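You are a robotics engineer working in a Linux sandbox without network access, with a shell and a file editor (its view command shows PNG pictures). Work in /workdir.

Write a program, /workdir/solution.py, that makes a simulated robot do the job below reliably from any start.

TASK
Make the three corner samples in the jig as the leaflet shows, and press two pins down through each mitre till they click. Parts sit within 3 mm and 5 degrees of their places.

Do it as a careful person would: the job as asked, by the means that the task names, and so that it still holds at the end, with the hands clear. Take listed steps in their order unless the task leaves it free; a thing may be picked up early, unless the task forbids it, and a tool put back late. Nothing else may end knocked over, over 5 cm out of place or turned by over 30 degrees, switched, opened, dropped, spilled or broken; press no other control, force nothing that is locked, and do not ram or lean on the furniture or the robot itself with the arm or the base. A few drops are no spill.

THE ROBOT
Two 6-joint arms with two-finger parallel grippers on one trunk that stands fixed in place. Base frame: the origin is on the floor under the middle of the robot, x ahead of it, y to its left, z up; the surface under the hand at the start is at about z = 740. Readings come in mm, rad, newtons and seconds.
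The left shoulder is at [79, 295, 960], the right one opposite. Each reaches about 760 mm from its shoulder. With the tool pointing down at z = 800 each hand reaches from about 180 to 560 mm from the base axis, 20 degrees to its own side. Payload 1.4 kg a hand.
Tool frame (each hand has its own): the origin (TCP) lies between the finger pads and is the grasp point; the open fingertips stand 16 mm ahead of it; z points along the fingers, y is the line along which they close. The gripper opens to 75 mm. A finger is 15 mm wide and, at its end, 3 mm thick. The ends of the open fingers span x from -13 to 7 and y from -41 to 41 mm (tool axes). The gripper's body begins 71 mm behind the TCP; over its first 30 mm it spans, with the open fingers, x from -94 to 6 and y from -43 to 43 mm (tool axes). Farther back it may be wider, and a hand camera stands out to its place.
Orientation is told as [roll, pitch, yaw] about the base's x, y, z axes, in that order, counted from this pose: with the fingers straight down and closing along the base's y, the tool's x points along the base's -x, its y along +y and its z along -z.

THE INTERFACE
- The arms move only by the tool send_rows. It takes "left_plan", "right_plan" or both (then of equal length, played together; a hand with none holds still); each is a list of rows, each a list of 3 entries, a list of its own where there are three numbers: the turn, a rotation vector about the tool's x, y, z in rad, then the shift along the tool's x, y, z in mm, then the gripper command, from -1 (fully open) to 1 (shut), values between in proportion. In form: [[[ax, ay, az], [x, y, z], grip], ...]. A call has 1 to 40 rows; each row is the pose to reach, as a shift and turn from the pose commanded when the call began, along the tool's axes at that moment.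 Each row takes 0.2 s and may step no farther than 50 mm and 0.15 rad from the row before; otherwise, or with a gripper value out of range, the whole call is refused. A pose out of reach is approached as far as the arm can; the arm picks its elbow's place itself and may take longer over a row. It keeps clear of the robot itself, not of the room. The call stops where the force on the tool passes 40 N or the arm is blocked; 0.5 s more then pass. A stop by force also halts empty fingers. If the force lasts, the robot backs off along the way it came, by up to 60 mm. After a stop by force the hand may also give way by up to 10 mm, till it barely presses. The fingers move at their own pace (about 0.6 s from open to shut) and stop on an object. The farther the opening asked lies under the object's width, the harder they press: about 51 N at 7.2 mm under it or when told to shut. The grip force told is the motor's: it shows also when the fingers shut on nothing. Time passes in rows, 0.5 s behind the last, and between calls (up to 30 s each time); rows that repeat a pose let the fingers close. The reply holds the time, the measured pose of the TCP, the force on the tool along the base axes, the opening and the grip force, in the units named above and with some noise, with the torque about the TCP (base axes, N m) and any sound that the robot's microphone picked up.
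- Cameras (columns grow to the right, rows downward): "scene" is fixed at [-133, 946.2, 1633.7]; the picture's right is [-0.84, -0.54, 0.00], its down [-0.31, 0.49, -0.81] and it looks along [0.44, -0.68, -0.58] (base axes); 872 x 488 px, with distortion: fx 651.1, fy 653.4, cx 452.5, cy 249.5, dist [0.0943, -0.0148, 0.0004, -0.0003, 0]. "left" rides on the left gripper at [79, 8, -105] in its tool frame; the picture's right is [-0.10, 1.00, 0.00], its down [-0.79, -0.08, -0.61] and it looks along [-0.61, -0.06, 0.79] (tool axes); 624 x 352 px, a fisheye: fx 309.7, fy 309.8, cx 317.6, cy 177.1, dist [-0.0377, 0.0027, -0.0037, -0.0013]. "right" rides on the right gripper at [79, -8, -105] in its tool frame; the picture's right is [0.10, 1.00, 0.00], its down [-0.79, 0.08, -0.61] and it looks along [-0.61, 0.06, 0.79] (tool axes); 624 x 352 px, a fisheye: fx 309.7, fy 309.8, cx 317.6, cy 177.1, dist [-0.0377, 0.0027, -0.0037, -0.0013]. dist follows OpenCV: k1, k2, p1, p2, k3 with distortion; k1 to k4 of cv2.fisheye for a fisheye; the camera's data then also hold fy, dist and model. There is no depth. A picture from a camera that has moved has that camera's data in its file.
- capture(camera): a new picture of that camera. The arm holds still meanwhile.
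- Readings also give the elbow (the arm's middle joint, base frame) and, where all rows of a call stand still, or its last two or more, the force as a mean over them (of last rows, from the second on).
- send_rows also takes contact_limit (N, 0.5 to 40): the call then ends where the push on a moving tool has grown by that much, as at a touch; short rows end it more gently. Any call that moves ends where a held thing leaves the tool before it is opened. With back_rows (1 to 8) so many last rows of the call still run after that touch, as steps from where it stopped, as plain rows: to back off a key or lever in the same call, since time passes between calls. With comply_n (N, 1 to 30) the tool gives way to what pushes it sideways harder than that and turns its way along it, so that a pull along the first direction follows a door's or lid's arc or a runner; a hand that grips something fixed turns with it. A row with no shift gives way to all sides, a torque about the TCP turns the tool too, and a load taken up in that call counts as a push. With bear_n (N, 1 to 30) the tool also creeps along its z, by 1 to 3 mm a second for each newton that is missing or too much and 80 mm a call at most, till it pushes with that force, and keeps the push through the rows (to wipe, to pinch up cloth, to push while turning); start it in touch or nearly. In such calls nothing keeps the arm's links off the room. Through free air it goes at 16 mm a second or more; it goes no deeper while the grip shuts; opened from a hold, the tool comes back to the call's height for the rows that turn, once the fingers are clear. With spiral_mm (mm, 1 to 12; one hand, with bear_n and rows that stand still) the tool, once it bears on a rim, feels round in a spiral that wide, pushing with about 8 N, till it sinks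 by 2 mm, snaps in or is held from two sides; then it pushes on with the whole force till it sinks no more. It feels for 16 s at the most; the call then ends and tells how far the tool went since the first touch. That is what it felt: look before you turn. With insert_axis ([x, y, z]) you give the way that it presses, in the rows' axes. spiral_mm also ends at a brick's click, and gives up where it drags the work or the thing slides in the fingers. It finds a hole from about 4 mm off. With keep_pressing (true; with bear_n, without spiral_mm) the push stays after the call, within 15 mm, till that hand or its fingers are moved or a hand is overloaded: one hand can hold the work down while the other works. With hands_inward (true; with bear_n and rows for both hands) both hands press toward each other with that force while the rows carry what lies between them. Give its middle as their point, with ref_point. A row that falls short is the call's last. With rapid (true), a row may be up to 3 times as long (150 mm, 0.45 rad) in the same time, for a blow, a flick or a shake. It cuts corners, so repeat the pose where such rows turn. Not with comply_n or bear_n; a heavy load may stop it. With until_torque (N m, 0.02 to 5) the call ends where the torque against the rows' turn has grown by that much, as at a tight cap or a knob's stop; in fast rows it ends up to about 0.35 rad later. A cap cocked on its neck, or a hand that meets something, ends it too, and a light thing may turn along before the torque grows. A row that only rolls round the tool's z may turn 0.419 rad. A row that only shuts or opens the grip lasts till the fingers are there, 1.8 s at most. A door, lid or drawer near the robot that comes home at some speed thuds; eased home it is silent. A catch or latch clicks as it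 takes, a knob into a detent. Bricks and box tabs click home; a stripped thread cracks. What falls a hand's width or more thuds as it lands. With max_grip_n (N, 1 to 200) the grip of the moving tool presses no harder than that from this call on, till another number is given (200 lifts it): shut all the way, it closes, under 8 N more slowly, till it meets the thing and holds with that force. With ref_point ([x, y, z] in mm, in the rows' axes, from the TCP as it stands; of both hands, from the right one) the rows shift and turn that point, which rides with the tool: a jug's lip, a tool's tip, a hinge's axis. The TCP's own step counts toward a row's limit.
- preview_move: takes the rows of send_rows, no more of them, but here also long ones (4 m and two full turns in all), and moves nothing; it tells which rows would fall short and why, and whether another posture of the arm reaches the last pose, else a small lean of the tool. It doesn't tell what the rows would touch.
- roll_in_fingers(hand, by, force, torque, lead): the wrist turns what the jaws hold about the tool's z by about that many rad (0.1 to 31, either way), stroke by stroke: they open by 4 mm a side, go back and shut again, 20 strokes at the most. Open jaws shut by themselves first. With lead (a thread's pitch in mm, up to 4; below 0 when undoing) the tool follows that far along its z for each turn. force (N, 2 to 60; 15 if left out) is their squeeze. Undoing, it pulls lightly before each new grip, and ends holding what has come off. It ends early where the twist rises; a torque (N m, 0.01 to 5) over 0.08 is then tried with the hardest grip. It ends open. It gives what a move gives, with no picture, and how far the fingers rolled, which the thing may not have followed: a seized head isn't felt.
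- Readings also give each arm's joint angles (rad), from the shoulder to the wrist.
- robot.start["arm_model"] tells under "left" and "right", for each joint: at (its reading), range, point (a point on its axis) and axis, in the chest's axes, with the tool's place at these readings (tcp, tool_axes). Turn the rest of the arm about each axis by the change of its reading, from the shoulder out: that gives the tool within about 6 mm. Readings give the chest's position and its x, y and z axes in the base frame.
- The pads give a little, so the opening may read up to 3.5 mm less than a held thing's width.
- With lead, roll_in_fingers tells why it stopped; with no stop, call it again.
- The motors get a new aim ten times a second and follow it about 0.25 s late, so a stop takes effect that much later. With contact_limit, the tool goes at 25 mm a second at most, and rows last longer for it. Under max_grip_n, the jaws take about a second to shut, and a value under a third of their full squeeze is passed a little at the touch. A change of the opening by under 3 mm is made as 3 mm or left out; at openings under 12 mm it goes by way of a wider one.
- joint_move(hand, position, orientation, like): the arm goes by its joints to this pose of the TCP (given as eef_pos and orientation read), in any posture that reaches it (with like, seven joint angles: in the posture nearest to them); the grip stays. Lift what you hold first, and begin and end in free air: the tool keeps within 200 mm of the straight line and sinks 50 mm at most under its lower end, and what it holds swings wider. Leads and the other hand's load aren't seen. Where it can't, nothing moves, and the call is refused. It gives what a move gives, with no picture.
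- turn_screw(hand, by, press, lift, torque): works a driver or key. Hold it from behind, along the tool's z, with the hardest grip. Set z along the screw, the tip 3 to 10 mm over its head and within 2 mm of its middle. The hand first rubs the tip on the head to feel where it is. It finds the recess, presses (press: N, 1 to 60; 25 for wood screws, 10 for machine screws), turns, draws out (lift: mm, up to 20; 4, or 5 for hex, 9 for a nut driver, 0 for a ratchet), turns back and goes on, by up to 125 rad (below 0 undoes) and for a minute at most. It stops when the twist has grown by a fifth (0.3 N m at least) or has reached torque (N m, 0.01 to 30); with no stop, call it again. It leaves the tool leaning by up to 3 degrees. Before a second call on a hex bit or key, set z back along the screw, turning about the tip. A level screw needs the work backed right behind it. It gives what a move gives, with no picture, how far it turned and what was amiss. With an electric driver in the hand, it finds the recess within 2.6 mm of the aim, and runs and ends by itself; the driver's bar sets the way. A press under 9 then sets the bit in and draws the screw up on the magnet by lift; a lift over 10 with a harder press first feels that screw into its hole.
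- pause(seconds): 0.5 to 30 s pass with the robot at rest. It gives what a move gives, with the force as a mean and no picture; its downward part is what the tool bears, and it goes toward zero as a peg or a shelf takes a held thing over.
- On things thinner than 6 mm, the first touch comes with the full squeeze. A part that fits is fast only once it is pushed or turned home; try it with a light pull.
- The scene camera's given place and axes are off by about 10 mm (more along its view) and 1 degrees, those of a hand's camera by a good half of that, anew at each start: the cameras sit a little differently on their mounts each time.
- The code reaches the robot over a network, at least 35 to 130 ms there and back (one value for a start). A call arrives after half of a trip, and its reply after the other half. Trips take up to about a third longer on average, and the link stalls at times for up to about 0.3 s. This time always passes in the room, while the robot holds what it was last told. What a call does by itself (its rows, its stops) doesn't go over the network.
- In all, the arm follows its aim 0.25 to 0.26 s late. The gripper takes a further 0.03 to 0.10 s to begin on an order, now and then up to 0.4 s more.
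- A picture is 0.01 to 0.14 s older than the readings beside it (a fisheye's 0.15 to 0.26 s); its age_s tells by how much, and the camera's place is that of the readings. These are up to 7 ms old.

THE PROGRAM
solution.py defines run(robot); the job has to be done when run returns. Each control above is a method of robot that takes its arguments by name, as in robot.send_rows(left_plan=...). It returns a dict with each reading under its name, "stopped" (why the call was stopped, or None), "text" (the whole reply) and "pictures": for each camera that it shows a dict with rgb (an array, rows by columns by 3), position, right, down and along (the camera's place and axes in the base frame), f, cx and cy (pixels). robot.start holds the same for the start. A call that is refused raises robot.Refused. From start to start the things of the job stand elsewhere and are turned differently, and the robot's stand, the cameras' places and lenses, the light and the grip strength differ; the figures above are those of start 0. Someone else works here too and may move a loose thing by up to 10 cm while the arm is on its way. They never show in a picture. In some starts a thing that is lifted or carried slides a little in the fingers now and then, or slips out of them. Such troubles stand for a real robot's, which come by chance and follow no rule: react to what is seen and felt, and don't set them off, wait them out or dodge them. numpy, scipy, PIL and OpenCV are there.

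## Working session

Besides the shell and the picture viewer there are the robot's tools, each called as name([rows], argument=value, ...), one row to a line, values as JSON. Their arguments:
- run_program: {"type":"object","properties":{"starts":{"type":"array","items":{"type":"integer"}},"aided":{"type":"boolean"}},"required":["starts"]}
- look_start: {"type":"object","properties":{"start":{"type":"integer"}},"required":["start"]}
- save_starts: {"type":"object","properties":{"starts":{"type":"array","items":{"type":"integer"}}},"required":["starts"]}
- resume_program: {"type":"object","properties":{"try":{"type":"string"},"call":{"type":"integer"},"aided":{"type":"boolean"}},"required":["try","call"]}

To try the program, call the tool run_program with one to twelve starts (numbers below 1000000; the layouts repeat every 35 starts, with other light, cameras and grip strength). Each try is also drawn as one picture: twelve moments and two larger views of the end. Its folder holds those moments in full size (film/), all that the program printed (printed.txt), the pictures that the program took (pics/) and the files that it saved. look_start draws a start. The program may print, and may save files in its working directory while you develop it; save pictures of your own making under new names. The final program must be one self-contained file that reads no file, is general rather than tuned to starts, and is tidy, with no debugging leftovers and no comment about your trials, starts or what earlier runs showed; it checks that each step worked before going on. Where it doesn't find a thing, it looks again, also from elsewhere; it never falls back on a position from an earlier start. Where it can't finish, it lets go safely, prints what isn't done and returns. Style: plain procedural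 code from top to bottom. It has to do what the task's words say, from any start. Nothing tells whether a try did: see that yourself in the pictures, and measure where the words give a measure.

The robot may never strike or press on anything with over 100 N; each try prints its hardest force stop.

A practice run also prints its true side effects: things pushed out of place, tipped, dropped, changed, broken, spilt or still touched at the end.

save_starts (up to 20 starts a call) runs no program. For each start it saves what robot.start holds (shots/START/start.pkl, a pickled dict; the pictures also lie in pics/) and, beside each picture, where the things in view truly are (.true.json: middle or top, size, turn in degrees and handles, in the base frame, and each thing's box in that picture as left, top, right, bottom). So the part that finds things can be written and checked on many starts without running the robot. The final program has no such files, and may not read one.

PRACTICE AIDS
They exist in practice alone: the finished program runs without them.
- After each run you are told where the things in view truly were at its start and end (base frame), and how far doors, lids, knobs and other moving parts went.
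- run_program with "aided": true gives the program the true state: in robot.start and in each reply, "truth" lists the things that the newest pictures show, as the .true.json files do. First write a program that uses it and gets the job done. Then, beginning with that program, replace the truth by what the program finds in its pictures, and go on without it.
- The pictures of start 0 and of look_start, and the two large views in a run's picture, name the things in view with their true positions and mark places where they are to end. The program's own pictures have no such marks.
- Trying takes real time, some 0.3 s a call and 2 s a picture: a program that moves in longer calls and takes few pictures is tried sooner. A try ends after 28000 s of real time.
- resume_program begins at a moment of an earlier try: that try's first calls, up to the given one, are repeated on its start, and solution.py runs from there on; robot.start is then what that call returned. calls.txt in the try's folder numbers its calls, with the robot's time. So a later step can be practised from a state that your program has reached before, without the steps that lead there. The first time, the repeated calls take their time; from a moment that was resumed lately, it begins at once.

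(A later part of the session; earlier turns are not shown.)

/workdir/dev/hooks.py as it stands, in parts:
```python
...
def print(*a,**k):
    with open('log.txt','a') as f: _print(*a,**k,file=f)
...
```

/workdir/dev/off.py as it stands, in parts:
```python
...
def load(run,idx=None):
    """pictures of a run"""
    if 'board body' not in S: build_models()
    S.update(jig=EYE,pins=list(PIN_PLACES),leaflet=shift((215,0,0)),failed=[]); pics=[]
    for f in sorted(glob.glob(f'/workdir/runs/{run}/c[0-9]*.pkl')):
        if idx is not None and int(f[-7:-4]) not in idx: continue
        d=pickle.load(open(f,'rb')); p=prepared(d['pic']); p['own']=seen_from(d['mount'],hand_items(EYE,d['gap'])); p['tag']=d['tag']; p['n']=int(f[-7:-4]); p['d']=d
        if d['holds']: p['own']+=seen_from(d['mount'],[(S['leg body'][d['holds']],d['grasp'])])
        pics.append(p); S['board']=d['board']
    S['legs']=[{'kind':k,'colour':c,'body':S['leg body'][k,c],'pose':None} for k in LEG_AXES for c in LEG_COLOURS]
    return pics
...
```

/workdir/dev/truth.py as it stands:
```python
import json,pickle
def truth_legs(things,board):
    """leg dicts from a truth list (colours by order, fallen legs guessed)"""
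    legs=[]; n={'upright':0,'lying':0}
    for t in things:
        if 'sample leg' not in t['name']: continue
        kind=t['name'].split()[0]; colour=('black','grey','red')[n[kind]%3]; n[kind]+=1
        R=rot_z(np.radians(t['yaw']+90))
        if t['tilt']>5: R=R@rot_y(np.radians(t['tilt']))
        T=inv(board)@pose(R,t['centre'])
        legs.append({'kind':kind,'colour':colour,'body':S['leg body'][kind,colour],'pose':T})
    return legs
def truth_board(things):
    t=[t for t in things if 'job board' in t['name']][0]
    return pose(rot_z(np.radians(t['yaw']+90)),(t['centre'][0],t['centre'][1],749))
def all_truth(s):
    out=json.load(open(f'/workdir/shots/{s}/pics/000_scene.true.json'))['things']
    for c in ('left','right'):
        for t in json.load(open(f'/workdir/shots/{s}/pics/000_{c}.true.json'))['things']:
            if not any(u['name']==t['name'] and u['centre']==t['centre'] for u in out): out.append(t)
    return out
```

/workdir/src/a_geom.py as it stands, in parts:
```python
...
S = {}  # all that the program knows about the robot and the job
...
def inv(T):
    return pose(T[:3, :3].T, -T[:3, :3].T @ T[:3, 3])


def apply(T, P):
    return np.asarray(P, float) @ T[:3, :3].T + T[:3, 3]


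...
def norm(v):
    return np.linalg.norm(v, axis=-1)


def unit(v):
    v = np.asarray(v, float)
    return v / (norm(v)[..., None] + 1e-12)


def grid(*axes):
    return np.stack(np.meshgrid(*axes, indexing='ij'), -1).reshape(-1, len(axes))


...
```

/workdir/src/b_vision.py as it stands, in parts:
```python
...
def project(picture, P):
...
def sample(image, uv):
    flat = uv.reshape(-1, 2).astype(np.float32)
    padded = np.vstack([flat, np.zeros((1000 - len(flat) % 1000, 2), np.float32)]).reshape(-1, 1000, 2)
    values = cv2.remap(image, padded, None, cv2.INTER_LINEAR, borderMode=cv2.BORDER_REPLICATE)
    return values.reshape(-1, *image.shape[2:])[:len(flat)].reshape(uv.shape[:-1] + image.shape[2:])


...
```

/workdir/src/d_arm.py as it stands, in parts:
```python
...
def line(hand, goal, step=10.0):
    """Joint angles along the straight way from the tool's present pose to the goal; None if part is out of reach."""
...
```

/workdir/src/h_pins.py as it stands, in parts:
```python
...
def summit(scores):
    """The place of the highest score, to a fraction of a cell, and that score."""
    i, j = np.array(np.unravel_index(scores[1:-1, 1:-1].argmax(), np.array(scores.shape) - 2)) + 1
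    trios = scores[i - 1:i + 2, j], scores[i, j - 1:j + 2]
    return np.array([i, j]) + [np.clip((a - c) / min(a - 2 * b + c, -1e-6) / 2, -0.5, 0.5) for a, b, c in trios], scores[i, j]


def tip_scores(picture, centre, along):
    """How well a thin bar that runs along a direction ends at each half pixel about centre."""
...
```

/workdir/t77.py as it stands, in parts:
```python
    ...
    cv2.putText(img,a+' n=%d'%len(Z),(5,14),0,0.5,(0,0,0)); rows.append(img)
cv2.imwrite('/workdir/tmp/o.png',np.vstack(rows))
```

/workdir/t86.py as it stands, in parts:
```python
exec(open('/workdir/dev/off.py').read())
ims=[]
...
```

run_program(starts=[383,357,352,366,362,351,364,376], aided=true)

```text
start 383: the program ran to its end; ended at 261 s after 155 calls; force stops 0; side effects: none; picture: runs/045_start383/film.png
truly, at the start (base frame, mm): upright sample leg middle [489.0, 226.0, 799.0], turned 162.0 degrees; lying sample leg middle [328.0, -400.0, 764.0], turned 158.0 degrees; upright sample leg middle [350.0, 289.0, 799.0], turned -107.0 degrees; lying sample leg middle [353.0, -154.0, 764.0], turned 142.0 degrees; upright sample leg middle [441.0, 175.0, 799.0], turned -20.0 degrees; lying sample leg middle [637.0, -324.0, 764.0], turned -125.0 degrees; corner sample job board middle [480.0, -32.0, 757.0], turned -90.0 degrees; pinning jig middle [540.0, -32.0, 798.0], turned -90.0 degrees
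truly, at the end (base frame, mm): upright sample leg middle [489.0, 226.0, 799.0], turned 162.0 degrees; lying sample leg middle [328.0, -400.0, 764.0], turned 158.0 degrees; upright sample leg middle [350.0, 289.0, 799.0], turned -107.0 degrees; lying sample leg middle [353.0, -154.0, 764.0], turned 142.0 degrees; upright sample leg middle [441.0, 175.0, 799.0], turned -20.0 degrees; lying sample leg middle [637.0, -324.0, 764.0], turned -125.0 degrees; corner pin middle [453.0, 76.0, 750.0], turned -135.0 degrees; corner pin middle [420.0, 28.0, 761.0], turned -90.0 degrees; corner pin middle [467.0, -19.0, 750.0], turned -138.0 degrees; corner sample job board middle [480.0, -32.0, 757.0], turned -90.0 degrees; pinning jig middle [540.0, -32.0, 798.0], turned -90.0 degrees; leaflet middle [809.0, -82.0, 873.0], turned -97.0 degrees
15 t 261

start 357: the program ran to its end; ended at 324 s after 173 calls; force stops 0; side effects: none; picture: runs/045_start357/film.png
truly, at the start (base frame, mm): upright sample leg middle [397.0, 283.0, 799.0], turned -172.0 degrees; lying sample leg middle [628.0, -58.0, 764.0], turned 101.0 degrees; upright sample leg middle [615.0, 188.0, 799.0], turned 90.0 degrees; lying sample leg middle [350.0, -57.0, 764.0], turned 138.0 degrees; upright sample leg middle [638.0, 142.0, 799.0], turned 116.0 degrees; lying sample leg middle [345.0, -266.0, 764.0], turned 104.0 degrees; corner sample job board middle [480.0, 18.0, 757.0], turned -90.0 degrees; pinning jig middle [540.0, 18.0, 798.0], turned -90.0 degrees; keepsake button middle [333.0, 538.0, 750.0], turned -90.0 degrees; peg holder middle [333.0, 598.0, 744.0], turned -90.0 degrees
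truly, at the end (base frame, mm): upright sample leg middle [397.0, 283.0, 799.0], turned -171.0 degrees; lying sample leg middle [628.0, -58.0, 764.0], turned 101.0 degrees; upright sample leg middle [615.0, 188.0, 799.0], turned 90.0 degrees; lying sample leg middle [335.0, -74.0, 758.0], turned 136.0 degrees; upright sample leg middle [638.0, 142.0, 799.0], turned 116.0 degrees; lying sample leg middle [345.0, -266.0, 764.0], turned 104.0 degrees; corner pin middle [452.0, 118.0, 750.0], turned -95.0 degrees; corner pin middle [454.0, 36.0, 750.0], turned -88.0 degrees; corner sample job board middle [480.0, 18.0, 757.0], turned -90.0 degrees; pinning jig middle [540.0, 18.0, 798.0], turned -90.0 degrees; leaflet middle [776.0, -51.0, 873.0], turned -93.0 degrees
16 t 324

start 352: the program ran to its end; ended at 255 s after 162 calls; force stops 0; side effects: sample upright silver is still touched; picture: runs/045_start352/film.png
truly, at the start (base frame, mm): upright sample leg middle [632.0, 43.0, 749.0], turned -23.0 degrees; lying sample leg middle [625.0, -449.0, 749.0], turned 86.0 degrees; upright sample leg middle [411.0, -29.0, 799.0], turned -166.0 degrees; lying sample leg middle [277.0, -134.0, 764.0], turned 141.0 degrees; upright sample leg middle [474.0, 232.0, 799.0], turned 146.0 degrees; lying sample leg middle [566.0, -174.0, 764.0], turned 99.0 degrees; corner sample job board middle [430.0, -82.0, 757.0], turned -90.0 degrees; pinning jig middle [490.0, -82.0, 798.0], turned -90.0 degrees; keepsake button middle [283.0, 438.0, 750.0], turned -90.0 degrees
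truly, at the end (base frame, mm): lying sample leg middle [625.0, -449.0, 749.0], turned 86.0 degrees; upright sample leg middle [411.0, -29.0, 799.0], turned -166.0 degrees; lying sample leg middle [277.0, -134.0, 764.0], turned 141.0 degrees; upright sample leg middle [474.0, 232.0, 799.0], turned 146.0 degrees; corner pin middle [281.0, 5.0, 750.0], turned -163.0 degrees; corner pin middle [370.0, -22.0, 761.0], turned -90.0 degrees; corner pin middle [407.0, -72.0, 750.0], turned -43.0 degrees; corner pin middle [370.0, -102.0, 761.0], turned -90.0 degrees; corner pin middle [413.0, -156.0, 750.0], turned -12.0 degrees; corner pin middle [370.0, -182.0, 761.0], turned -90.0 degrees; corner sample job board middle [430.0, -82.0, 757.0], turned -90.0 degrees; pinning jig middle [490.0, -82.0, 798.0], turned -90.0 degrees; leaflet middle [758.0, -29.0, 873.0], turned -95.0 degrees
16 t 255

start 366: the program ran to its end; ended at 242 s after 149 calls; force stops 0; side effects: none; picture: runs/045_start366/film.png
truly, at the start (base frame, mm): upright sample leg middle [369.0, 300.0, 799.0], turned -95.0 degrees; lying sample leg middle [688.0, -293.0, 764.0], turned -78.0 degrees; upright sample leg middle [544.0, 346.0, 799.0], turned 12.0 degrees; lying sample leg middle [524.0, -210.0, 764.0], turned -5.0 degrees; upright sample leg middle [633.0, 457.0, 799.0], turned -119.0 degrees; lying sample leg middle [396.0, 166.0, 764.0], turned 71.0 degrees; corner sample job board middle [530.0, 68.0, 757.0], turned -90.0 degrees; pinning jig middle [590.0, 68.0, 798.0], turned -90.0 degrees
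truly, at the end (base frame, mm): upright sample leg middle [369.0, 300.0, 799.0], turned -95.0 degrees; lying sample leg middle [688.0, -293.0, 764.0], turned -78.0 degrees; upright sample leg middle [544.0, 346.0, 799.0], turned 12.0 degrees; lying sample leg middle [524.0, -210.0, 764.0], turned -5.0 degrees; upright sample leg middle [633.0, 457.0, 799.0], turned -119.0 degrees; lying sample leg middle [382.0, 169.0, 758.0], turned 73.0 degrees; corner pin middle [522.0, 157.0, 750.0], turned -140.0 degrees; corner pin middle [470.0, 128.0, 761.0], turned -90.0 degrees; corner pin middle [500.0, 88.0, 750.0], turned -98.0 degrees; corner sample job board middle [530.0, 68.0, 757.0], turned -90.0 degrees; pinning jig middle [590.0, 68.0, 798.0], turned -90.0 degrees; leaflet middle [835.0, 175.0, 873.0], turned -89.0 degrees
18 t 242

start 362: the program ran to its end; ended at 272 s after 164 calls; force stops 0; side effects: none; picture: runs/045_start362/film.png
truly, at the start (base frame, mm): upright sample leg middle [538.0, 242.0, 799.0], turned -17.0 degrees; lying sample leg middle [709.0, -327.0, 764.0], turned -77.0 degrees; upright sample leg middle [568.0, 84.0, 799.0], turned 64.0 degrees; lying sample leg middle [444.0, -26.0, 764.0], turned 179.0 degrees; upright sample leg middle [428.0, 106.0, 799.0], turned -90.0 degrees; lying sample leg middle [552.0, -224.0, 764.0], turned -84.0 degrees; corner sample job board middle [580.0, -32.0, 757.0], turned -90.0 degrees; keepsake button middle [433.0, 488.0, 750.0], turned -90.0 degrees; pinning jig middle [640.0, -32.0, 798.0], turned -90.0 degrees
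truly, at the end (base frame, mm): upright sample leg middle [538.0, 242.0, 799.0], turned -17.0 degrees; lying sample leg middle [709.0, -327.0, 764.0], turned -77.0 degrees; upright sample leg middle [585.0, 46.0, 765.0], turned 1.0 degrees; lying sample leg middle [455.0, -22.0, 758.0], turned 166.0 degrees; upright sample leg middle [428.0, 106.0, 799.0], turned -90.0 degrees; lying sample leg middle [552.0, -224.0, 764.0], turned -84.0 degrees; corner pin middle [520.0, 28.0, 761.0], turned -90.0 degrees; corner pin middle [581.0, -24.0, 750.0], turned 61.0 degrees; corner sample job board middle [580.0, -32.0, 757.0], turned -90.0 degrees; pinning jig middle [640.0, -32.0, 798.0], turned -90.0 degrees; leaflet middle [905.0, 34.0, 873.0], turned -85.0 degrees
18 t 272

start 351: the program ran to its end; ended at 423 s after 186 calls; force stops 0; side effects: none; picture: runs/045_start351/film.png
truly, at the start (base frame, mm): upright sample leg middle [329.0, 112.0, 799.0], turned -96.0 degrees; lying sample leg middle [360.0, -345.0, 764.0], turned 41.0 degrees; upright sample leg middle [682.0, 76.0, 784.0], turned 89.0 degrees; lying sample leg middle [322.0, 25.0, 764.0], turned 73.0 degrees; upright sample leg middle [385.0, -86.0, 799.0], turned -22.0 degrees; lying sample leg middle [386.0, -244.0, 764.0], turned -41.0 degrees; corner sample job board middle [480.0, -82.0, 757.0], turned -90.0 degrees; pinning jig middle [540.0, -82.0, 798.0], turned -90.0 degrees; keepsake button middle [333.0, 438.0, 750.0], turned -90.0 degrees; peg holder middle [333.0, 498.0, 744.0], turned -90.0 degrees
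truly, at the end (base frame, mm): lying sample leg middle [360.0, -345.0, 764.0], turned 41.0 degrees; upright sample leg middle [682.0, 76.0, 784.0], turned 89.0 degrees; lying sample leg middle [155.0, 99.0, 61.0], turned 124.0 degrees; upright sample leg middle [394.0, -35.0, 760.0], turned -2.0 degrees; lying sample leg middle [386.0, -244.0, 764.0], turned -41.0 degrees; corner pin middle [456.0, 27.0, 750.0], turned -132.0 degrees; corner pin middle [420.0, -22.0, 761.0], turned -90.0 degrees; corner pin middle [364.0, -100.0, 750.0], turned -103.0 degrees; corner pin middle [420.0, -102.0, 761.0], turned -90.0 degrees; corner sample job board middle [480.0, -82.0, 757.0], turned -90.0 degrees; pinning jig middle [540.0, -82.0, 798.0], turned -90.0 degrees; leaflet middle [806.0, -105.0, 873.0], turned -80.0 degrees
17 t 423

start 364: the program ran to its end; ended at 277 s after 158 calls; force stops 0; side effects: none; picture: runs/045_start364/film.png
truly, at the start (base frame, mm): upright sample leg middle [527.0, 347.0, 799.0], turned 3.0 degrees; lying sample leg middle [466.0, 84.0, 764.0], turned 57.0 degrees; upright sample leg middle [730.0, 470.0, 799.0], turned -141.0 degrees; lying sample leg middle [534.0, -309.0, 764.0], turned 88.0 degrees; upright sample leg middle [581.0, 398.0, 799.0], turned 38.0 degrees; lying sample leg middle [509.0, -130.0, 764.0], turned -89.0 degrees; corner sample job board middle [580.0, 68.0, 757.0], turned -90.0 degrees; pinning jig middle [640.0, 68.0, 798.0], turned -90.0 degrees
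truly, at the end (base frame, mm): upright sample leg middle [527.0, 347.0, 799.0], turned 3.0 degrees; lying sample leg middle [466.0, 84.0, 764.0], turned 57.0 degrees; upright sample leg middle [730.0, 470.0, 799.0], turned -141.0 degrees; lying sample leg middle [534.0, -309.0, 764.0], turned 88.0 degrees; upright sample leg middle [581.0, 398.0, 799.0], turned 38.0 degrees; lying sample leg middle [509.0, -130.0, 764.0], turned -89.0 degrees; corner pin middle [556.0, 177.0, 750.0], turned -133.0 degrees; corner pin middle [549.0, 88.0, 750.0], turned 84.0 degrees; corner sample job board middle [580.0, 68.0, 757.0], turned -90.0 degrees; pinning jig middle [640.0, 68.0, 798.0], turned -90.0 degrees; leaflet middle [900.0, 67.0, 873.0], turned -81.0 degrees
18 t 277

start 376: the program ran to its end; ended at 260 s after 156 calls; force stops 0; side effects: none; picture: runs/045_start376/film.png
truly, at the start (base frame, mm): upright sample leg middle [409.0, 140.0, 799.0], turned 124.0 degrees; lying sample leg middle [580.0, -316.0, 764.0], turned 161.0 degrees; upright sample leg middle [296.0, 209.0, 799.0], turned -120.0 degrees; lying sample leg middle [465.0, -371.0, 764.0], turned -102.0 degrees; upright sample leg middle [517.0, 442.0, 799.0], turned 162.0 degrees; lying sample leg middle [237.0, -198.0, 749.0], turned 74.0 degrees; corner sample job board middle [430.0, 18.0, 757.0], turned -90.0 degrees; pinning jig middle [490.0, 18.0, 798.0], turned -90.0 degrees
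truly, at the end (base frame, mm): upright sample leg middle [417.0, 187.0, 758.0], turned 179.0 degrees; lying sample leg middle [580.0, -316.0, 764.0], turned 161.0 degrees; upright sample leg middle [296.0, 209.0, 799.0], turned -120.0 degrees; lying sample leg middle [465.0, -371.0, 764.0], turned -102.0 degrees; upright sample leg middle [517.0, 442.0, 799.0], turned 162.0 degrees; lying sample leg middle [237.0, -198.0, 749.0], turned 74.0 degrees; corner pin middle [426.0, 125.0, 750.0], turned -61.0 degrees; corner pin middle [370.0, 78.0, 761.0], turned -90.0 degrees; corner pin middle [401.0, 35.0, 750.0], turned 108.0 degrees; corner sample job board middle [430.0, 18.0, 757.0], turned -90.0 degrees; pinning jig middle [490.0, 18.0, 798.0], turned -90.0 degrees; leaflet middle [759.0, 15.0, 873.0], turned -83.0 degrees
16 t 260
```

```bash
cd /workdir; cat > t121.py <<'E'
exec(open('/workdir/dev/off.py').read())
rows=[]
for run in sys.argv[1:]:
    ps=[]
    for f in sorted(glob.glob(f'/workdir/runs/{run}/c[0-9]*.pkl')):
        d=pickle.load(open(f,'rb'))
        if isinstance(d['tag'],dict): ps.append(int(f[-7:-4]))
    row=[]
    for p in load(run,ps):
        t=p['tag']; view=inv(p['d']['mount']); h,tp=project(p,apply(view,[t['head'],t['tip']])); al=unit(tp-h)
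        v,u=np.meshgrid(np.arange(-22,72,1/3),np.arange(-14,14,1/3),indexing='ij')
        im=sample(p['rgb'].astype(np.float32),h+v[...,None]*al+u[...,None]*[al[1],-al[0]])
        im=np.ascontiguousarray((255*(im[:,:,::-1]/255.)**0.75).astype(np.uint8))
        for y in (66,int(66+3*norm(tp-h))): cv2.line(im,(0,y),(8,y),(0,255,0))
        cv2.putText(im,'%d %.2f'%(t['x'],t['dp']),(1,10),0,0.35,(0,255,255),1); cv2.putText(im,'%d p%.1f'%(p['n'],t['pitch']),(1,278),0,0.35,(0,255,255),1)
        row.append(im)
    rows.append(np.hstack(row+[np.zeros_like(row[0])]*(18-len(row))))
cv2.imwrite('/workdir/tmp/o.png',np.vstack(rows))
E
python t121.py 045_start383 045_start357 045_start366 045_start362
```

```text
(no output)
```

View /workdir/tmp/o.png

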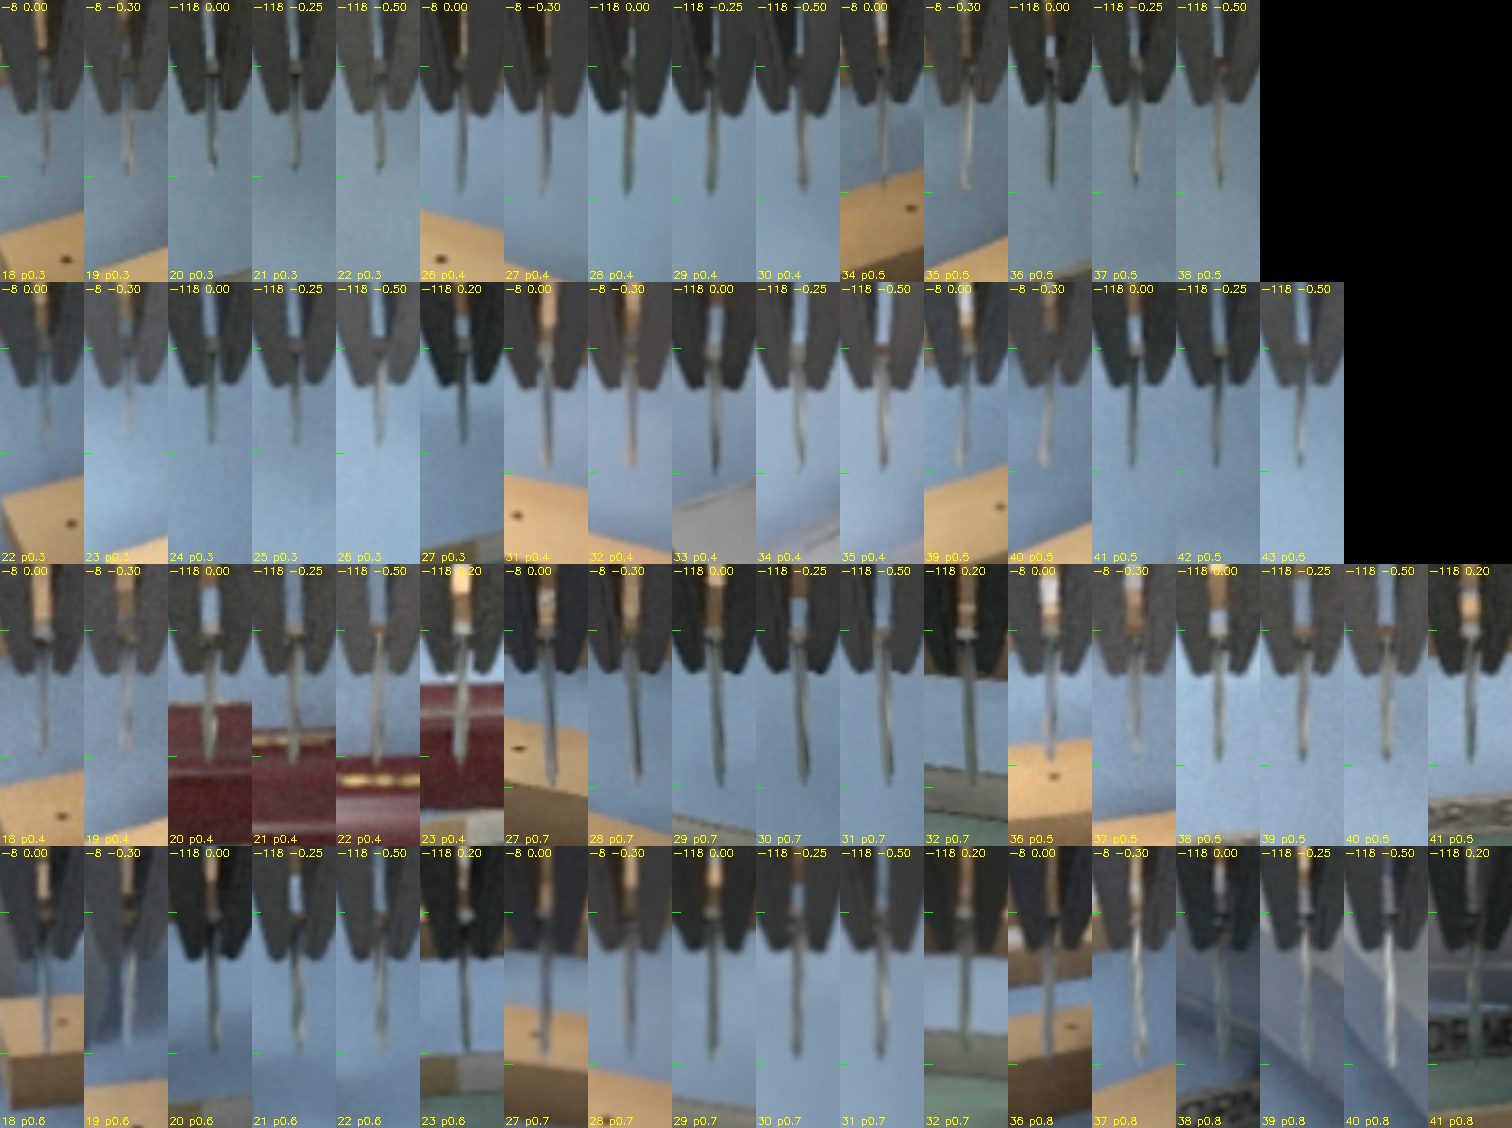

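```bash
cd /workdir; cat > t122.py <<'E'
exec(open('/workdir/dev/off.py').read())
def head_profile(p,mount,head):
    view=inv(mount); ray=unit((head-mount[:3,3])*(1,0,1)); down=np.array([ray[2],0,-ray[0]])
    t=np.arange(-12,7.1,0.25)
    uv=project(p,apply(view,head+t[:,None,None]*down+np.arange(-1,1.1,0.25)[:,None]*(0,1,0)))
    c=sample(p['soft'],uv); b=(c[...,2]-c[...,0]).mean(1)
    board=np.median(sample(p['soft'],project(p,apply(view,grid([-2,0,2,4],[-6,-4,4,6],[28.,32])))),0)
    return t,b/(board[2]-board[0]),board[2]-board[0]
res={}
for run in sorted(glob.glob('/workdir/runs/045_*')):
    run=os.path.basename(run); ps=[int(f[-7:-4]) for f in sorted(glob.glob(f'/workdir/runs/{run}/c[0-9]*.pkl')) if isinstance(pickle.load(open(f,'rb'))['tag'],dict)]
    last=None; out=''
    for p in load(run,ps):
        t=p['tag']; d=p['d']; S['left']={'mount':d['mount']}; view=inv(d['mount'])
        if t['k']!=last: out+='\n%s %d p%.1f'%(run[-3:],t['k'],t['pitch']); last=t['k']
        if t['x']==-8 and t['dp'] or t['dp']>0: continue
        end=t['tip']-unit(t['tip']-t['head']); c,h=project(p,apply(view,[end,t['head']])); al=unit(c-h)
        place,score=summit(tip_scores(p,c,al)); o=place/2-[14,9]
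        out+=' | %4.1f %4.1f s%-3.0f'%(*o,score)
        if t['x']==-118:
            ts,b,lv=head_profile(p,d['mount'],t['head'])
            step=np.convolve(b,np.r_[-np.ones(6)/6,0,np.ones(6)/6],'same')[8:-8]; i=step.argmax()
            out+=' h%4.1f %.2f'%(ts[8+i],step[i])
    print(out,end='')
E
python t122.py
```

```text
351 0 p0.4 | -2.9  1.5 s16  | -1.9  0.8 s27  h-1.2 0.77 | -1.6  1.0 s24  h-1.2 0.55 | -1.8  0.9 s26  h-1.5 0.59
351 4 p0.3 |  1.2 -0.1 s30  |  1.2 -0.0 s42  h-1.0 0.46 |  1.4  0.0 s31  h-1.0 0.47 |  1.3 -0.2 s35  h-1.0 0.64
351 2 p0.6 | -13.8 -0.3 s14  |  2.6 -0.9 s10  h-1.5 0.95 | -1.3 -0.7 s12  h-1.2 0.67 | -12.2  0.6 s11  h-1.2 0.48
352 0 p0.3 | -1.1 -0.7 s12  | -1.9  0.4 s30  h-1.2 0.43 | -13.8  0.4 s2   h 0.2 0.02
352 4 p0.2 | -1.5 -0.6 s48  | -4.5 -0.6 s77  h-10.0 1.87 | -1.7 -0.2 s55  h 1.5 15.50 | -3.2 -0.1 s72  h-1.5 1.39
352 2 p0.3 | -4.3 -0.6 s82  | -5.1  0.2 s55  h-3.2 0.78 | -4.7  0.1 s68  h-3.0 0.80 | -4.9  0.0 s58  h-3.0 0.80
357 0 p0.3 | -4.3  1.4 s15  | -2.1  0.4 s38  h-2.0 0.43 | -1.5  0.7 s31  h-2.0 0.49 | -1.8  0.4 s43  h-2.0 0.47
357 4 p0.4 | -1.0  0.5 s49  |  0.4  0.5 s57  h-0.8 0.58 | -1.8  0.9 s51  h-0.8 0.68 | -0.7  0.6 s66  h-0.8 0.80
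357 2 p0.5 | -0.9 -2.0 s29  | -0.1 -0.8 s48  h-0.8 0.52 | -0.4 -0.6 s43  h-0.8 0.50 | -0.1 -0.7 s44  h-0.8 0.57
362 0 p0.6 | -13.5 -8.5 s-0  | -11.1  1.0 s46  h-8.8 0.76 | -8.1  0.9 s35  h-0.2 0.55 |  0.5  1.5 s34  h-0.2 0.50
362 4 p0.7 | -13.5 -8.5 s-0  | -2.3 -0.5 s51  h-7.2 1.08 | -0.8 -0.5 s61  h-0.8 0.47 | -0.4 -0.5 s59  h-0.8 0.47
362 2 p0.8 | -13.5 -8.5 s-0  | -6.5  0.9 s15  h 2.5 0.40 |  0.8  1.2 s20  h 2.2 0.41 |  2.5  1.9 s62  h-5.5 0.36
364 0 p0.6 | -13.5 -8.5 s0   | -0.2 -0.5 s43  h-10.0 1.17 | -5.5  2.1 s55  h-1.5 0.47 | -2.9  2.3 s40  h-1.5 0.64
364 4 p0.8 |  8.5  8.5 s1   |  0.0  0.4 s49  h-5.8 0.39 | -0.3  0.9 s41  h-10.0 -0.03 | -0.8  0.9 s37  h-0.8 0.56
364 2 p0.7 | -13.5 -8.5 s0   |  2.2 -0.1 s32  h-0.2 1.09 | -13.8 -0.9 s29  h-0.2 0.65 | -13.8 -0.5 s39  h-0.2 3.49
366 0 p0.4 | -1.6  0.7 s29  |  2.5 -0.4 s43  h-1.2 1.04 |  3.1 -0.4 s50  h-1.2 0.84 | 12.5  6.6 s29  h-1.2 0.94
366 4 p0.7 | -13.5 -8.5 s-0  |  1.2  1.8 s61  h-9.8 1.39 | -0.1  2.0 s53  h-0.5 0.66 |  0.0  2.0 s54  h-0.5 0.77
366 2 p0.5 | -9.7  0.2 s40  | -0.1  0.1 s70  h-0.8 0.53 |  0.2  0.2 s69  h-1.0 0.83 |  0.2  0.1 s63  h-1.0 0.91
376 0 p0.4 | -8.0 -0.4 s25  |  0.0  1.1 s42  h-1.2 0.62 | -0.3  1.3 s34  h-1.0 0.52 | -0.2  1.1 s52  h-1.2 0.61
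376 4 p0.3 | -0.6 -1.1 s41  |  0.0 -1.6 s53  h-1.0 0.50 |  0.1 -1.6 s50  h-1.2 0.51 | -0.1 -1.7 s57  h-1.2 0.57
376 2 p0.3 |  1.2 -0.4 s21  | -0.0  0.0 s41  h-1.2 0.43 |  0.4 -0.0 s39  h-1.2 0.45 |  0.4 -0.1 s49  h-1.2 0.46
383 0 p0.3 | -6.8  1.3 s21  | -2.1  1.0 s45  h-1.2 0.51 | -0.5  0.8 s36  h-1.2 0.51 | -0.9  0.8 s54  h-1.2 0.46
383 4 p0.4 | -1.7 -0.5 s42  | -0.8 -0.8 s70  h-1.2 0.20 | -0.7 -1.0 s66  h-1.2 0.25 | -1.4  1.8 s53  h-1.5 0.33
383 2 p0.5 | -6.7  0.7 s10  | -1.6  0.4 s52  h-1.5 0.57 | -1.0  0.3 s40  h-1.5 0.50 | -1.0  0.4 s40  h-1.8 0.54
```

```bash
cd /workdir; cat > t123.py <<'E'
import sys,re,glob,numpy as np
def vecs(l): return [np.array(v.split(),float) for v in re.findall(r'\[([-\d.e\s]*)\]',l)]
f=lambda v:'%.1f,%.1f,%.1f'%tuple(v)
good=[];prof=[]
for run in sys.argv[1:]:
  for d in sorted(glob.glob('/workdir/runs/'+run+'*')):
    for blk in re.split(r'\npin ',open(d+'/log.txt').read())[1:]:
        if 'after' not in blk: continue
        L=[l.strip() for l in blk.split('\n')]; a=[i for i,l in enumerate(L) if l.startswith('after')][0]
        m=re.search(r'array\(\[\s*([-\d.]+)\s*,\s*[-\d.]+\s*,\s*([-\d.]+)',L[0]); pitch,yaw=map(float,m.groups()); Rz=np.array([[np.cos(yaw),np.sin(yaw),0],[-np.sin(yaw),np.cos(yaw),0],[0,0,1]])
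        prof.append(([round(vecs(l)[0][2],1) for l in L[:a] if l.startswith('push')],'True' in blk))
        h=float(L[a].split()[2]); cur=''; k=0
        for l in L[a+1:]:
            if l.startswith('dip'): cur+=' d'+f(Rz@vecs(l)[0])
            if l.startswith('push'): cur+=' P%s:'%l.split()[1]+f(Rz@vecs(l)[0])
            if l.startswith('pressed'):
                if 'True' in l: good.append(cur)
                elif d[-3:] not in('383',) and k<4: print(d[-3:],pitch,'h%.1f #%d'%(h,k),cur[:130])
                cur=''; k+=1
print(len(good)); [print('ok',g[:130]) for g in good[::9]]
import collections; print(collections.Counter((len(p),ok) for p,ok in prof))
E
python t123.py 044
```

```text
352 0.3 h6.0 #0  d1.9,-0.1,6.9 d2.6,-0.0,6.9
353 0.5 h6.6 #0  d1.4,0.2,7.7 d2.0,0.3,7.5
353 0.7 h8.4 #0  d0.8,-0.1,9.8 d1.4,-0.0,7.8 d2.2,0.0,6.6
353 0.7 h8.4 #1  d0.7,0.0,9.9 d0.8,0.1,9.9 P4:2.7,0.2,9.5 P8:2.9,0.1,3.0 P12:4.9,0.5,1.8 P16:5.5,0.0,1.6 P20:6.3,-0.2,1.4 P24:6.6,0.0,1.1
353 0.7 h8.4 #2  d-0.1,0.1,8.8 d0.2,0.1,8.8 P4:1.0,0.3,8.8 P8:1.9,0.3,3.7 P12:5.1,0.6,1.5 P16:5.5,0.8,1.2 P20:6.1,1.1,1.0 P24:6.4,1.2,0.8
353 0.7 h7.2 #0  d1.6,0.2,9.2 d3.6,0.3,6.4 d4.0,0.3,5.9
353 0.7 h7.2 #1  d1.1,0.2,9.3 d2.3,0.3,9.3
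357 0.4 h7.0 #0  d3.6,0.3,12.0 d4.2,0.4,11.8
360 0.5 h6.4 #0  d1.9,-0.3,7.7 d2.3,-0.4,7.7
362 0.6 h7.4 #0  d0.9,-0.1,8.6 d2.2,-0.2,8.6
362 0.6 h7.4 #1  d1.5,-0.1,8.7 d2.5,-0.1,8.6
362 0.6 h7.4 #2  d0.8,-0.1,8.6 d1.6,-0.2,8.6
362 0.6 h7.4 #3  d1.8,0.1,8.5 d2.3,0.0,8.6
362 0.7 h7.1 #0  d1.1,-0.0,8.3 d2.0,-0.1,5.4 d3.0,-0.1,3.9
362 0.6 h7.3 #0  d1.1,-0.4,8.6 d2.2,-0.6,8.6
362 0.6 h7.3 #1  d1.0,0.2,8.5 d2.1,0.0,8.5
362 0.6 h7.3 #2  d0.7,-0.0,8.6 d1.2,-0.1,8.6
362 0.6 h7.3 #3  d2.0,-0.2,8.6 d2.8,-0.3,6.0 d3.7,-0.4,4.6
362 0.7 h6.5 #0  d0.7,0.1,7.9 d2.1,0.0,7.7
362 0.7 h6.5 #1  d1.9,-0.2,5.6 d2.2,-0.2,5.4
362 0.7 h6.5 #2  d1.9,-0.6,5.2 d3.0,-0.7,4.0 d3.5,-0.7,3.5
362 0.5 h7.3 #0  d2.3,0.4,8.1 d3.5,0.3,4.0 d4.2,0.2,2.6
362 0.5 h7.3 #1  d1.7,-0.0,8.2 d3.8,-0.2,3.0
362 0.5 h7.3 #2  d0.8,0.1,9.4 d1.9,0.0,9.6
364 0.7 h6.0 #0  d0.4,-0.1,7.8 d2.3,0.0,7.8
364 0.7 h6.0 #1  d0.8,0.2,7.8 d2.4,0.2,7.8
364 0.7 h6.0 #2  d0.6,0.2,7.9 d2.4,0.2,7.8
364 0.5 h6.5 #0  d1.4,-0.3,7.5 d2.1,-0.2,7.5
364 0.5 h6.5 #1  d2.3,-0.0,3.7 d3.4,0.0,1.6
364 0.5 h6.5 #2  d0.7,-0.0,7.3 d2.4,0.0,7.2
364 0.5 h6.5 #3  d2.6,-0.1,6.6 d3.2,-0.1,1.7
364 0.7 h7.4 #0  d3.2,0.1,10.2 d4.6,0.1,6.7 d5.0,0.1,6.4
364 0.7 h7.4 #1  d3.5,0.2,11.1 d4.7,0.2,9.0 d5.6,0.2,8.2
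366 0.7 h6.9 #0  d0.5,0.0,7.7 d2.0,-0.0,7.8
366 0.5 h7.6 #0  d1.7,-0.1,9.2 d2.8,-0.1,9.2
366 0.5 h7.6 #1  d1.0,0.1,9.4 d2.3,0.2,9.2
376 0.3 h6.0 #0  d1.9,-0.3,6.3 d2.1,-0.3,6.3
65
ok  d1.2,-0.1,7.1 d1.4,-0.1,7.1 P4:1.3,-0.0,6.9 P8:0.5,0.0,4.6 P12:0.2,0.2,2.1
ok  d1.9,-0.1,7.6 d2.0,-0.2,7.6 P4:2.0,-0.1,7.4 P8:0.6,0.0,2.1
ok  d1.8,-0.6,8.2 d1.9,-0.6,8.1 P4:2.1,-0.6,7.9 P8:0.8,-0.1,5.1 P12:0.1,0.1,2.0
ok  d0.7,-0.4,8.2 d1.0,-0.5,8.2 P4:1.2,-0.5,8.0 P8:-0.0,-0.2,4.8 P12:-0.3,-0.2,1.7
ok  d-0.1,-0.5,7.4 d0.2,-0.5,7.3 P4:0.4,-0.4,7.1 P8:-2.1,-0.4,3.1
ok  d-0.2,0.0,7.7 d-0.1,0.0,7.7 P4:1.2,-0.1,7.4 P8:-1.6,0.0,3.2
ok  d-1.2,0.1,7.0 d-1.2,0.1,7.0 P4:-1.1,0.0,7.0 P8:-1.5,0.0,4.0 P12:-2.1,-0.2,2.1
ok  d1.3,0.3,7.8 d1.6,0.3,7.8 P4:1.7,0.3,7.6 P8:0.3,0.4,2.0
Counter({(4, True): 32, (3, True): 31, (2, True): 2, (3, False): 1, (2, False): 1, (1, False): 1})
```

```bash
cd /workdir; sed -n 110,215p src/i_loose.py; sed -n 1,12p src/a_geom.py; grep -n "^def tool_pose" -A4 src/a_geom.py; grep -n "^def listen" -A5 src/*.py; grep -n "^def joints_toward" -A12 src/*.py;  grep -n "^def travel" -A24 src/e_plan.py
```

```text
    for picture in pictures:
        if 'streaks' not in picture:
            mark_streaks(picture)
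    found = fit_pin(pictures, found['head'][None], found['shank'][None], 2)
    along = np.arange(-6, PIN_LENGTH + 6.1, 0.5)
    bulge = gaussian_filter(sum(head_shows(picture, found) for picture in pictures), 1)
    bulge += 0.08 + 1.2 * np.clip(found['shank'][2], -0.06, 0.06) * np.sign(along - PIN_LENGTH / 2)  # the head's end lies higher
    bulge *= sum(np.exp(-0.5 * ((along - end) / 2.5) ** 2) for end in ends)
    way = np.sign(PIN_LENGTH / 2 - along[bulge.argmax()])
    note('   refit', DEV['n'], '%.2f' % found['shows'], found['head'], found['shank'], along[bulge.argmax()], '%.2f %.2f' % (bulge[:37].max(), bulge[37:].max()), loose_truth(found))
    head = found['head'] + (along[bulge.argmax()] - 0.5 * way) * found['shank']
    return dict(found, head=head, shank=way * found['shank'], sure=abs(bulge[:37].max() - bulge[37:].max()) > 0.17)


def near_viewpoints(hand, place):
    """Postures from which the hand has a near and free view of a place: joint angles, and the camera's poses."""
    mount, world, views = S[hand]['mount'], obstacles(), []
    for yaw, pitch, distance in grid(np.arange(-2, 2.1, 0.4), np.arange(-0.5, 0.6, 0.25), [175, 215, 260]):
        T = tool_pose(place, yaw, pitch) @ shift(-mount[:3, 3] - distance * unit(16 * UP - mount[:3, 3]))
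        q, ray = joints_for(hand, T), apply(inv(T @ mount), place)
        if q is not None and posture_cost(q) < 1.5 and clearance(world, hand_solids(T, 75), 15) == 15:
            if cast(seen_from(T @ mount, world_items()), unit(ray)[None])[0][0] > distance - 3 and arm_clearance(world, hand, q) > 0:
                views.append((q, T @ mount))
    return [np.array(part) for part in zip(*views)] or viewpoints(hand)


def find_pin(hand, place):
    """Looks for a fallen pin, first round the place where it was lost. Gives it with the pictures of it, or None."""
    pictures, spots = [], grid(np.arange(-200, 201, 20.0), np.arange(-440, 441, 20.0), [8.0])
    spots[(np.abs(spots[:, :2] - (JIG_X, 0)) < (15, 180)).all(1), 2] = SAMPLE_TOP
    for reach in (45, 70, 100, 100, 150, 220, 400, 400):
        for _ in range(2 if pictures else 3):
            look_for(spots[norm((spots - place)[:, :2]) < reach], 220, pictures)
        found = seek_pin(pictures, place, reach + 25)[0]
        note('  seek', reach, DEV['n'], '%.2f' % found['shows'], found['head'], found['shank'], loose_truth(found))
        if found['shows'] > 0.3:
            middle = found['head'] + PIN_LENGTH / 2 * found['shank']
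            views = {hand: near_viewpoints(hand, middle)}
            for _ in range(2):
                look_for(middle[None], 170, pictures, views)
            found = refit_pin(pictures, found, (0.5, PIN_LENGTH - 0.5))
            if found['shows'] > 0.66 or found['shows'] > 0.5 and found['sure']:
                return dict(found, pictures=pictures[-4:])
    return None


# ---------------------------------------------------------------- taking up a pin that has fallen

CORRIDOR_X = -16.0  # midway between the strip and the jig
STRIP_X, STRIP_HALF, STRIP_TOP = -59.7, 12.1, 11.6


def grip_spot(found, along):
    """The point of a found pin's axis so far from its head, at the height that it has on what it lies on."""
    spot = found['head'] + along * found['shank']
    room = cast(seen_from(shift(spot + 4 * UP), world_items()), -UP[None])[0][0] - 4
    return spot + (2 - 0.055 * along - room) * UP * (room < 4.5 and abs(found['shank'][2]) < 0.25)


def pin_grip_choices(hand, found, head_cost):
    """The tool's turns for a grip on a fallen pin, each with how far from the head it grips and its pitch, the best first."""
    choices, skews = [], [0, -0.15, 0.15, -0.3, 0.3, -0.6, 0.6, -0.9, 0.9]
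    for half, skew, pitch, roll in grid([0, np.pi], skews, np.arange(-0.4, 0.9, 0.1), [0, -0.13, 0.13]):
        R = rot_z(np.arctan2(*found['shank'][1::-1]) + half + skew) @ rot_x(roll) @ rot_y(-pitch) @ DOWN
        x, y, z = found['shank'] @ R
        q = inverse(hand, S[hand]['stand'] @ pose(R, found['head']) @ shift(-14 * UP))
        cost = 4 * pitch ** 2 + 100 * roll ** 2 + posture_cost(q)
        lean = abs(np.arctan2(x, z) - 0.33) - 0.47  # what the arm can't take off the pin's lean
        if joint_margins(q).min() > 0 and abs(y) < 0.32 and lean < 1.46:
            choices.append((cost + head_cost + 15 * y ** 2 + 25 * max(lean - 0.9, 0) ** 2, 0.5, pitch, R))
        if joint_margins(q).min() > -0.1:
            choices += [(cost + 2 + 3 * y ** 2 + along / 10, along, pitch, R) for along in (9, 13, 17)]
    return [choice[1:] for choice in sorted(choices, key=lambda choice: choice[0])]


def fits(hand, world, T, opening):
    return clearance(world, hand_solids(T, opening), 1) > 0.2 and joints_for(hand, T) is not None


def open_place(hand, world, R, pad, shank, y):
    """The tool's pose for laying a pin that it holds by the shank into the open, along the strip if it can. Or None."""
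    way = unit(np.cross(R[:, 1], UP) * (np.cross(R[:, 1], UP) @ shank))
    turns = np.arange(-3, 3.1, 0.25)
    ways = np.array([rot_z(turn) @ way for turn in turns])
    for turn in turns[np.argsort(0.1 * np.abs(turns) - np.abs(ways[:, 1]) - ways @ (0.2, 0.3 * SIDE[hand], 0))]:
        T = pose(rot_z(turn) @ R, (CORRIDOR_X, np.clip(y, -200, 200), 4)) @ shift(-pad)
        if fits(hand, world, T, 13) and fits(hand, world, shift(20 * UP) @ T, 13):
            return T
    return None


def plan_pin_grip(hand, found, head_cost):
    """How to grip a fallen pin by its head or else, to move it into the open, by its shank. None if neither can be done."""
    world = obstacles()
    for along, pitch, R in pin_grip_choices(hand, found, head_cost):
        spot, pad = grip_spot(found, along), np.array([0.3 + np.clip(13 * pitch, -3.3, 3.6 if along < 1 else 4.6), 0, 12])
        fingers = hand_solids(pose(R, spot + 0.2 * UP) @ shift(-pad), 4)[:2]
        pad[2] += np.clip(-clearance(world, fingers, 0.5) / -R[2, 2], 0, 2.9 if along < 1 else 3.4)
        for opening, aside in ((11, 0), (11, -2), (11, 2), (7, -1), (7, 1))[:3 if along < 1 else 5]:
            opening += 14 * (found['shank'] @ R)[1] ** 2
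            T = pose(R, spot) @ shift(-pad - (0, aside, 0))
            if all(fits(hand, world, shift(height * UP) @ T, opening + 1) for height in (0.9 + 4 * abs(R[2, 1]), 25)):
                place = open_place(hand, world, R, pad, found['shank'], spot[1]) if along > 1 else T
                if place is not None:
                    return {'turn': R, 'pad': pad + (0, aside, 0), 'along': along, 'opening': opening, 'open place': place}
    return None
"""Makes three mitred corner samples in the pinning jig and pins them.

Lengths are in mm. The world frame is the job board's: its origin is the middle of the board's top, x points away
from the robot and y to the robot's left. Every picture of a hand's camera is matched against a solid model of the
board, which tells where the hand truly is; legs and pins are measured in the same pictures.
"""
import cv2
import numpy as np
from scipy.ndimage import correlate, gaussian_filter, map_coordinates, median_filter
from scipy.spatial import ConvexHull
from scipy.spatial.transform import Rotation

112:def tool_pose(p, yaw=0.0, pitch=0.0):
113-    """Fingers down, leant away from the robot by pitch and then turned about the vertical by yaw."""
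114-    return pose(rot_z(yaw) @ rot_y(-pitch) @ DOWN, p)
115-
116-
src/d_arm.py:119:def listen(reply):
src/d_arm.py-120-    S['clicked'] |= 'snap' in reply['text']
src/d_arm.py-121-    return reply
src/d_arm.py-122-
src/d_arm.py-123-
src/d_arm.py-124-def capture(camera):
src/d_arm.py:66:def joints_toward(hand, T):
src/d_arm.py-67-    """The joint readings at which the tool truly is at T, be they in range or not."""
src/d_arm.py-68-    goal = S['board'] @ T
src/d_arm.py-69-    q = inverse(hand, goal)
src/d_arm.py-70-    for _ in range(3 if q[2] < 0.9 else 2):
src/d_arm.py-71-        q = inverse(hand, nudged(goal, -error_at(hand, q)))
src/d_arm.py-72-    return q
src/d_arm.py-73-
src/d_arm.py-74-
src/d_arm.py-75-def joints_for(hand, T):
src/d_arm.py-76-    q = joints_toward(hand, T)
src/d_arm.py-77-    return q if joint_margins(q).min() > 0.03 else None
src/d_arm.py-78-
333:def travel(hand, q):
334-    """Goes to joint angles on a way that is clear of things. After a stop, the arm first regains its bearings."""
335-    arm = S[hand]
336-    if arm['stopped']:
337-        follow(hand, between(hand, arm['q'], raised(hand, arm['q'], 60), 20))
338-        rest(hand)
339-    went = follow(hand, route(hand, q))
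340-    rest(hand)
341-    return went
342-
343-
344-def move_to(hand, T):
345-    q = joints_for(hand, T)
346-    return q is not None and travel(hand, q)
347-
348-
349-def slide_to(hand, T, step=10.0):
350-    path = line(hand, T, step)
351-    return path is not None and follow(hand, path)
352-
353-
354-def rise(hand):
355-    """Takes the hand up over the highest leg, while one is sought and might stand anywhere."""
356-    low = 150 - tool_now(hand)[2, 3]
357-    if low > 15 and S['seeking']:
```

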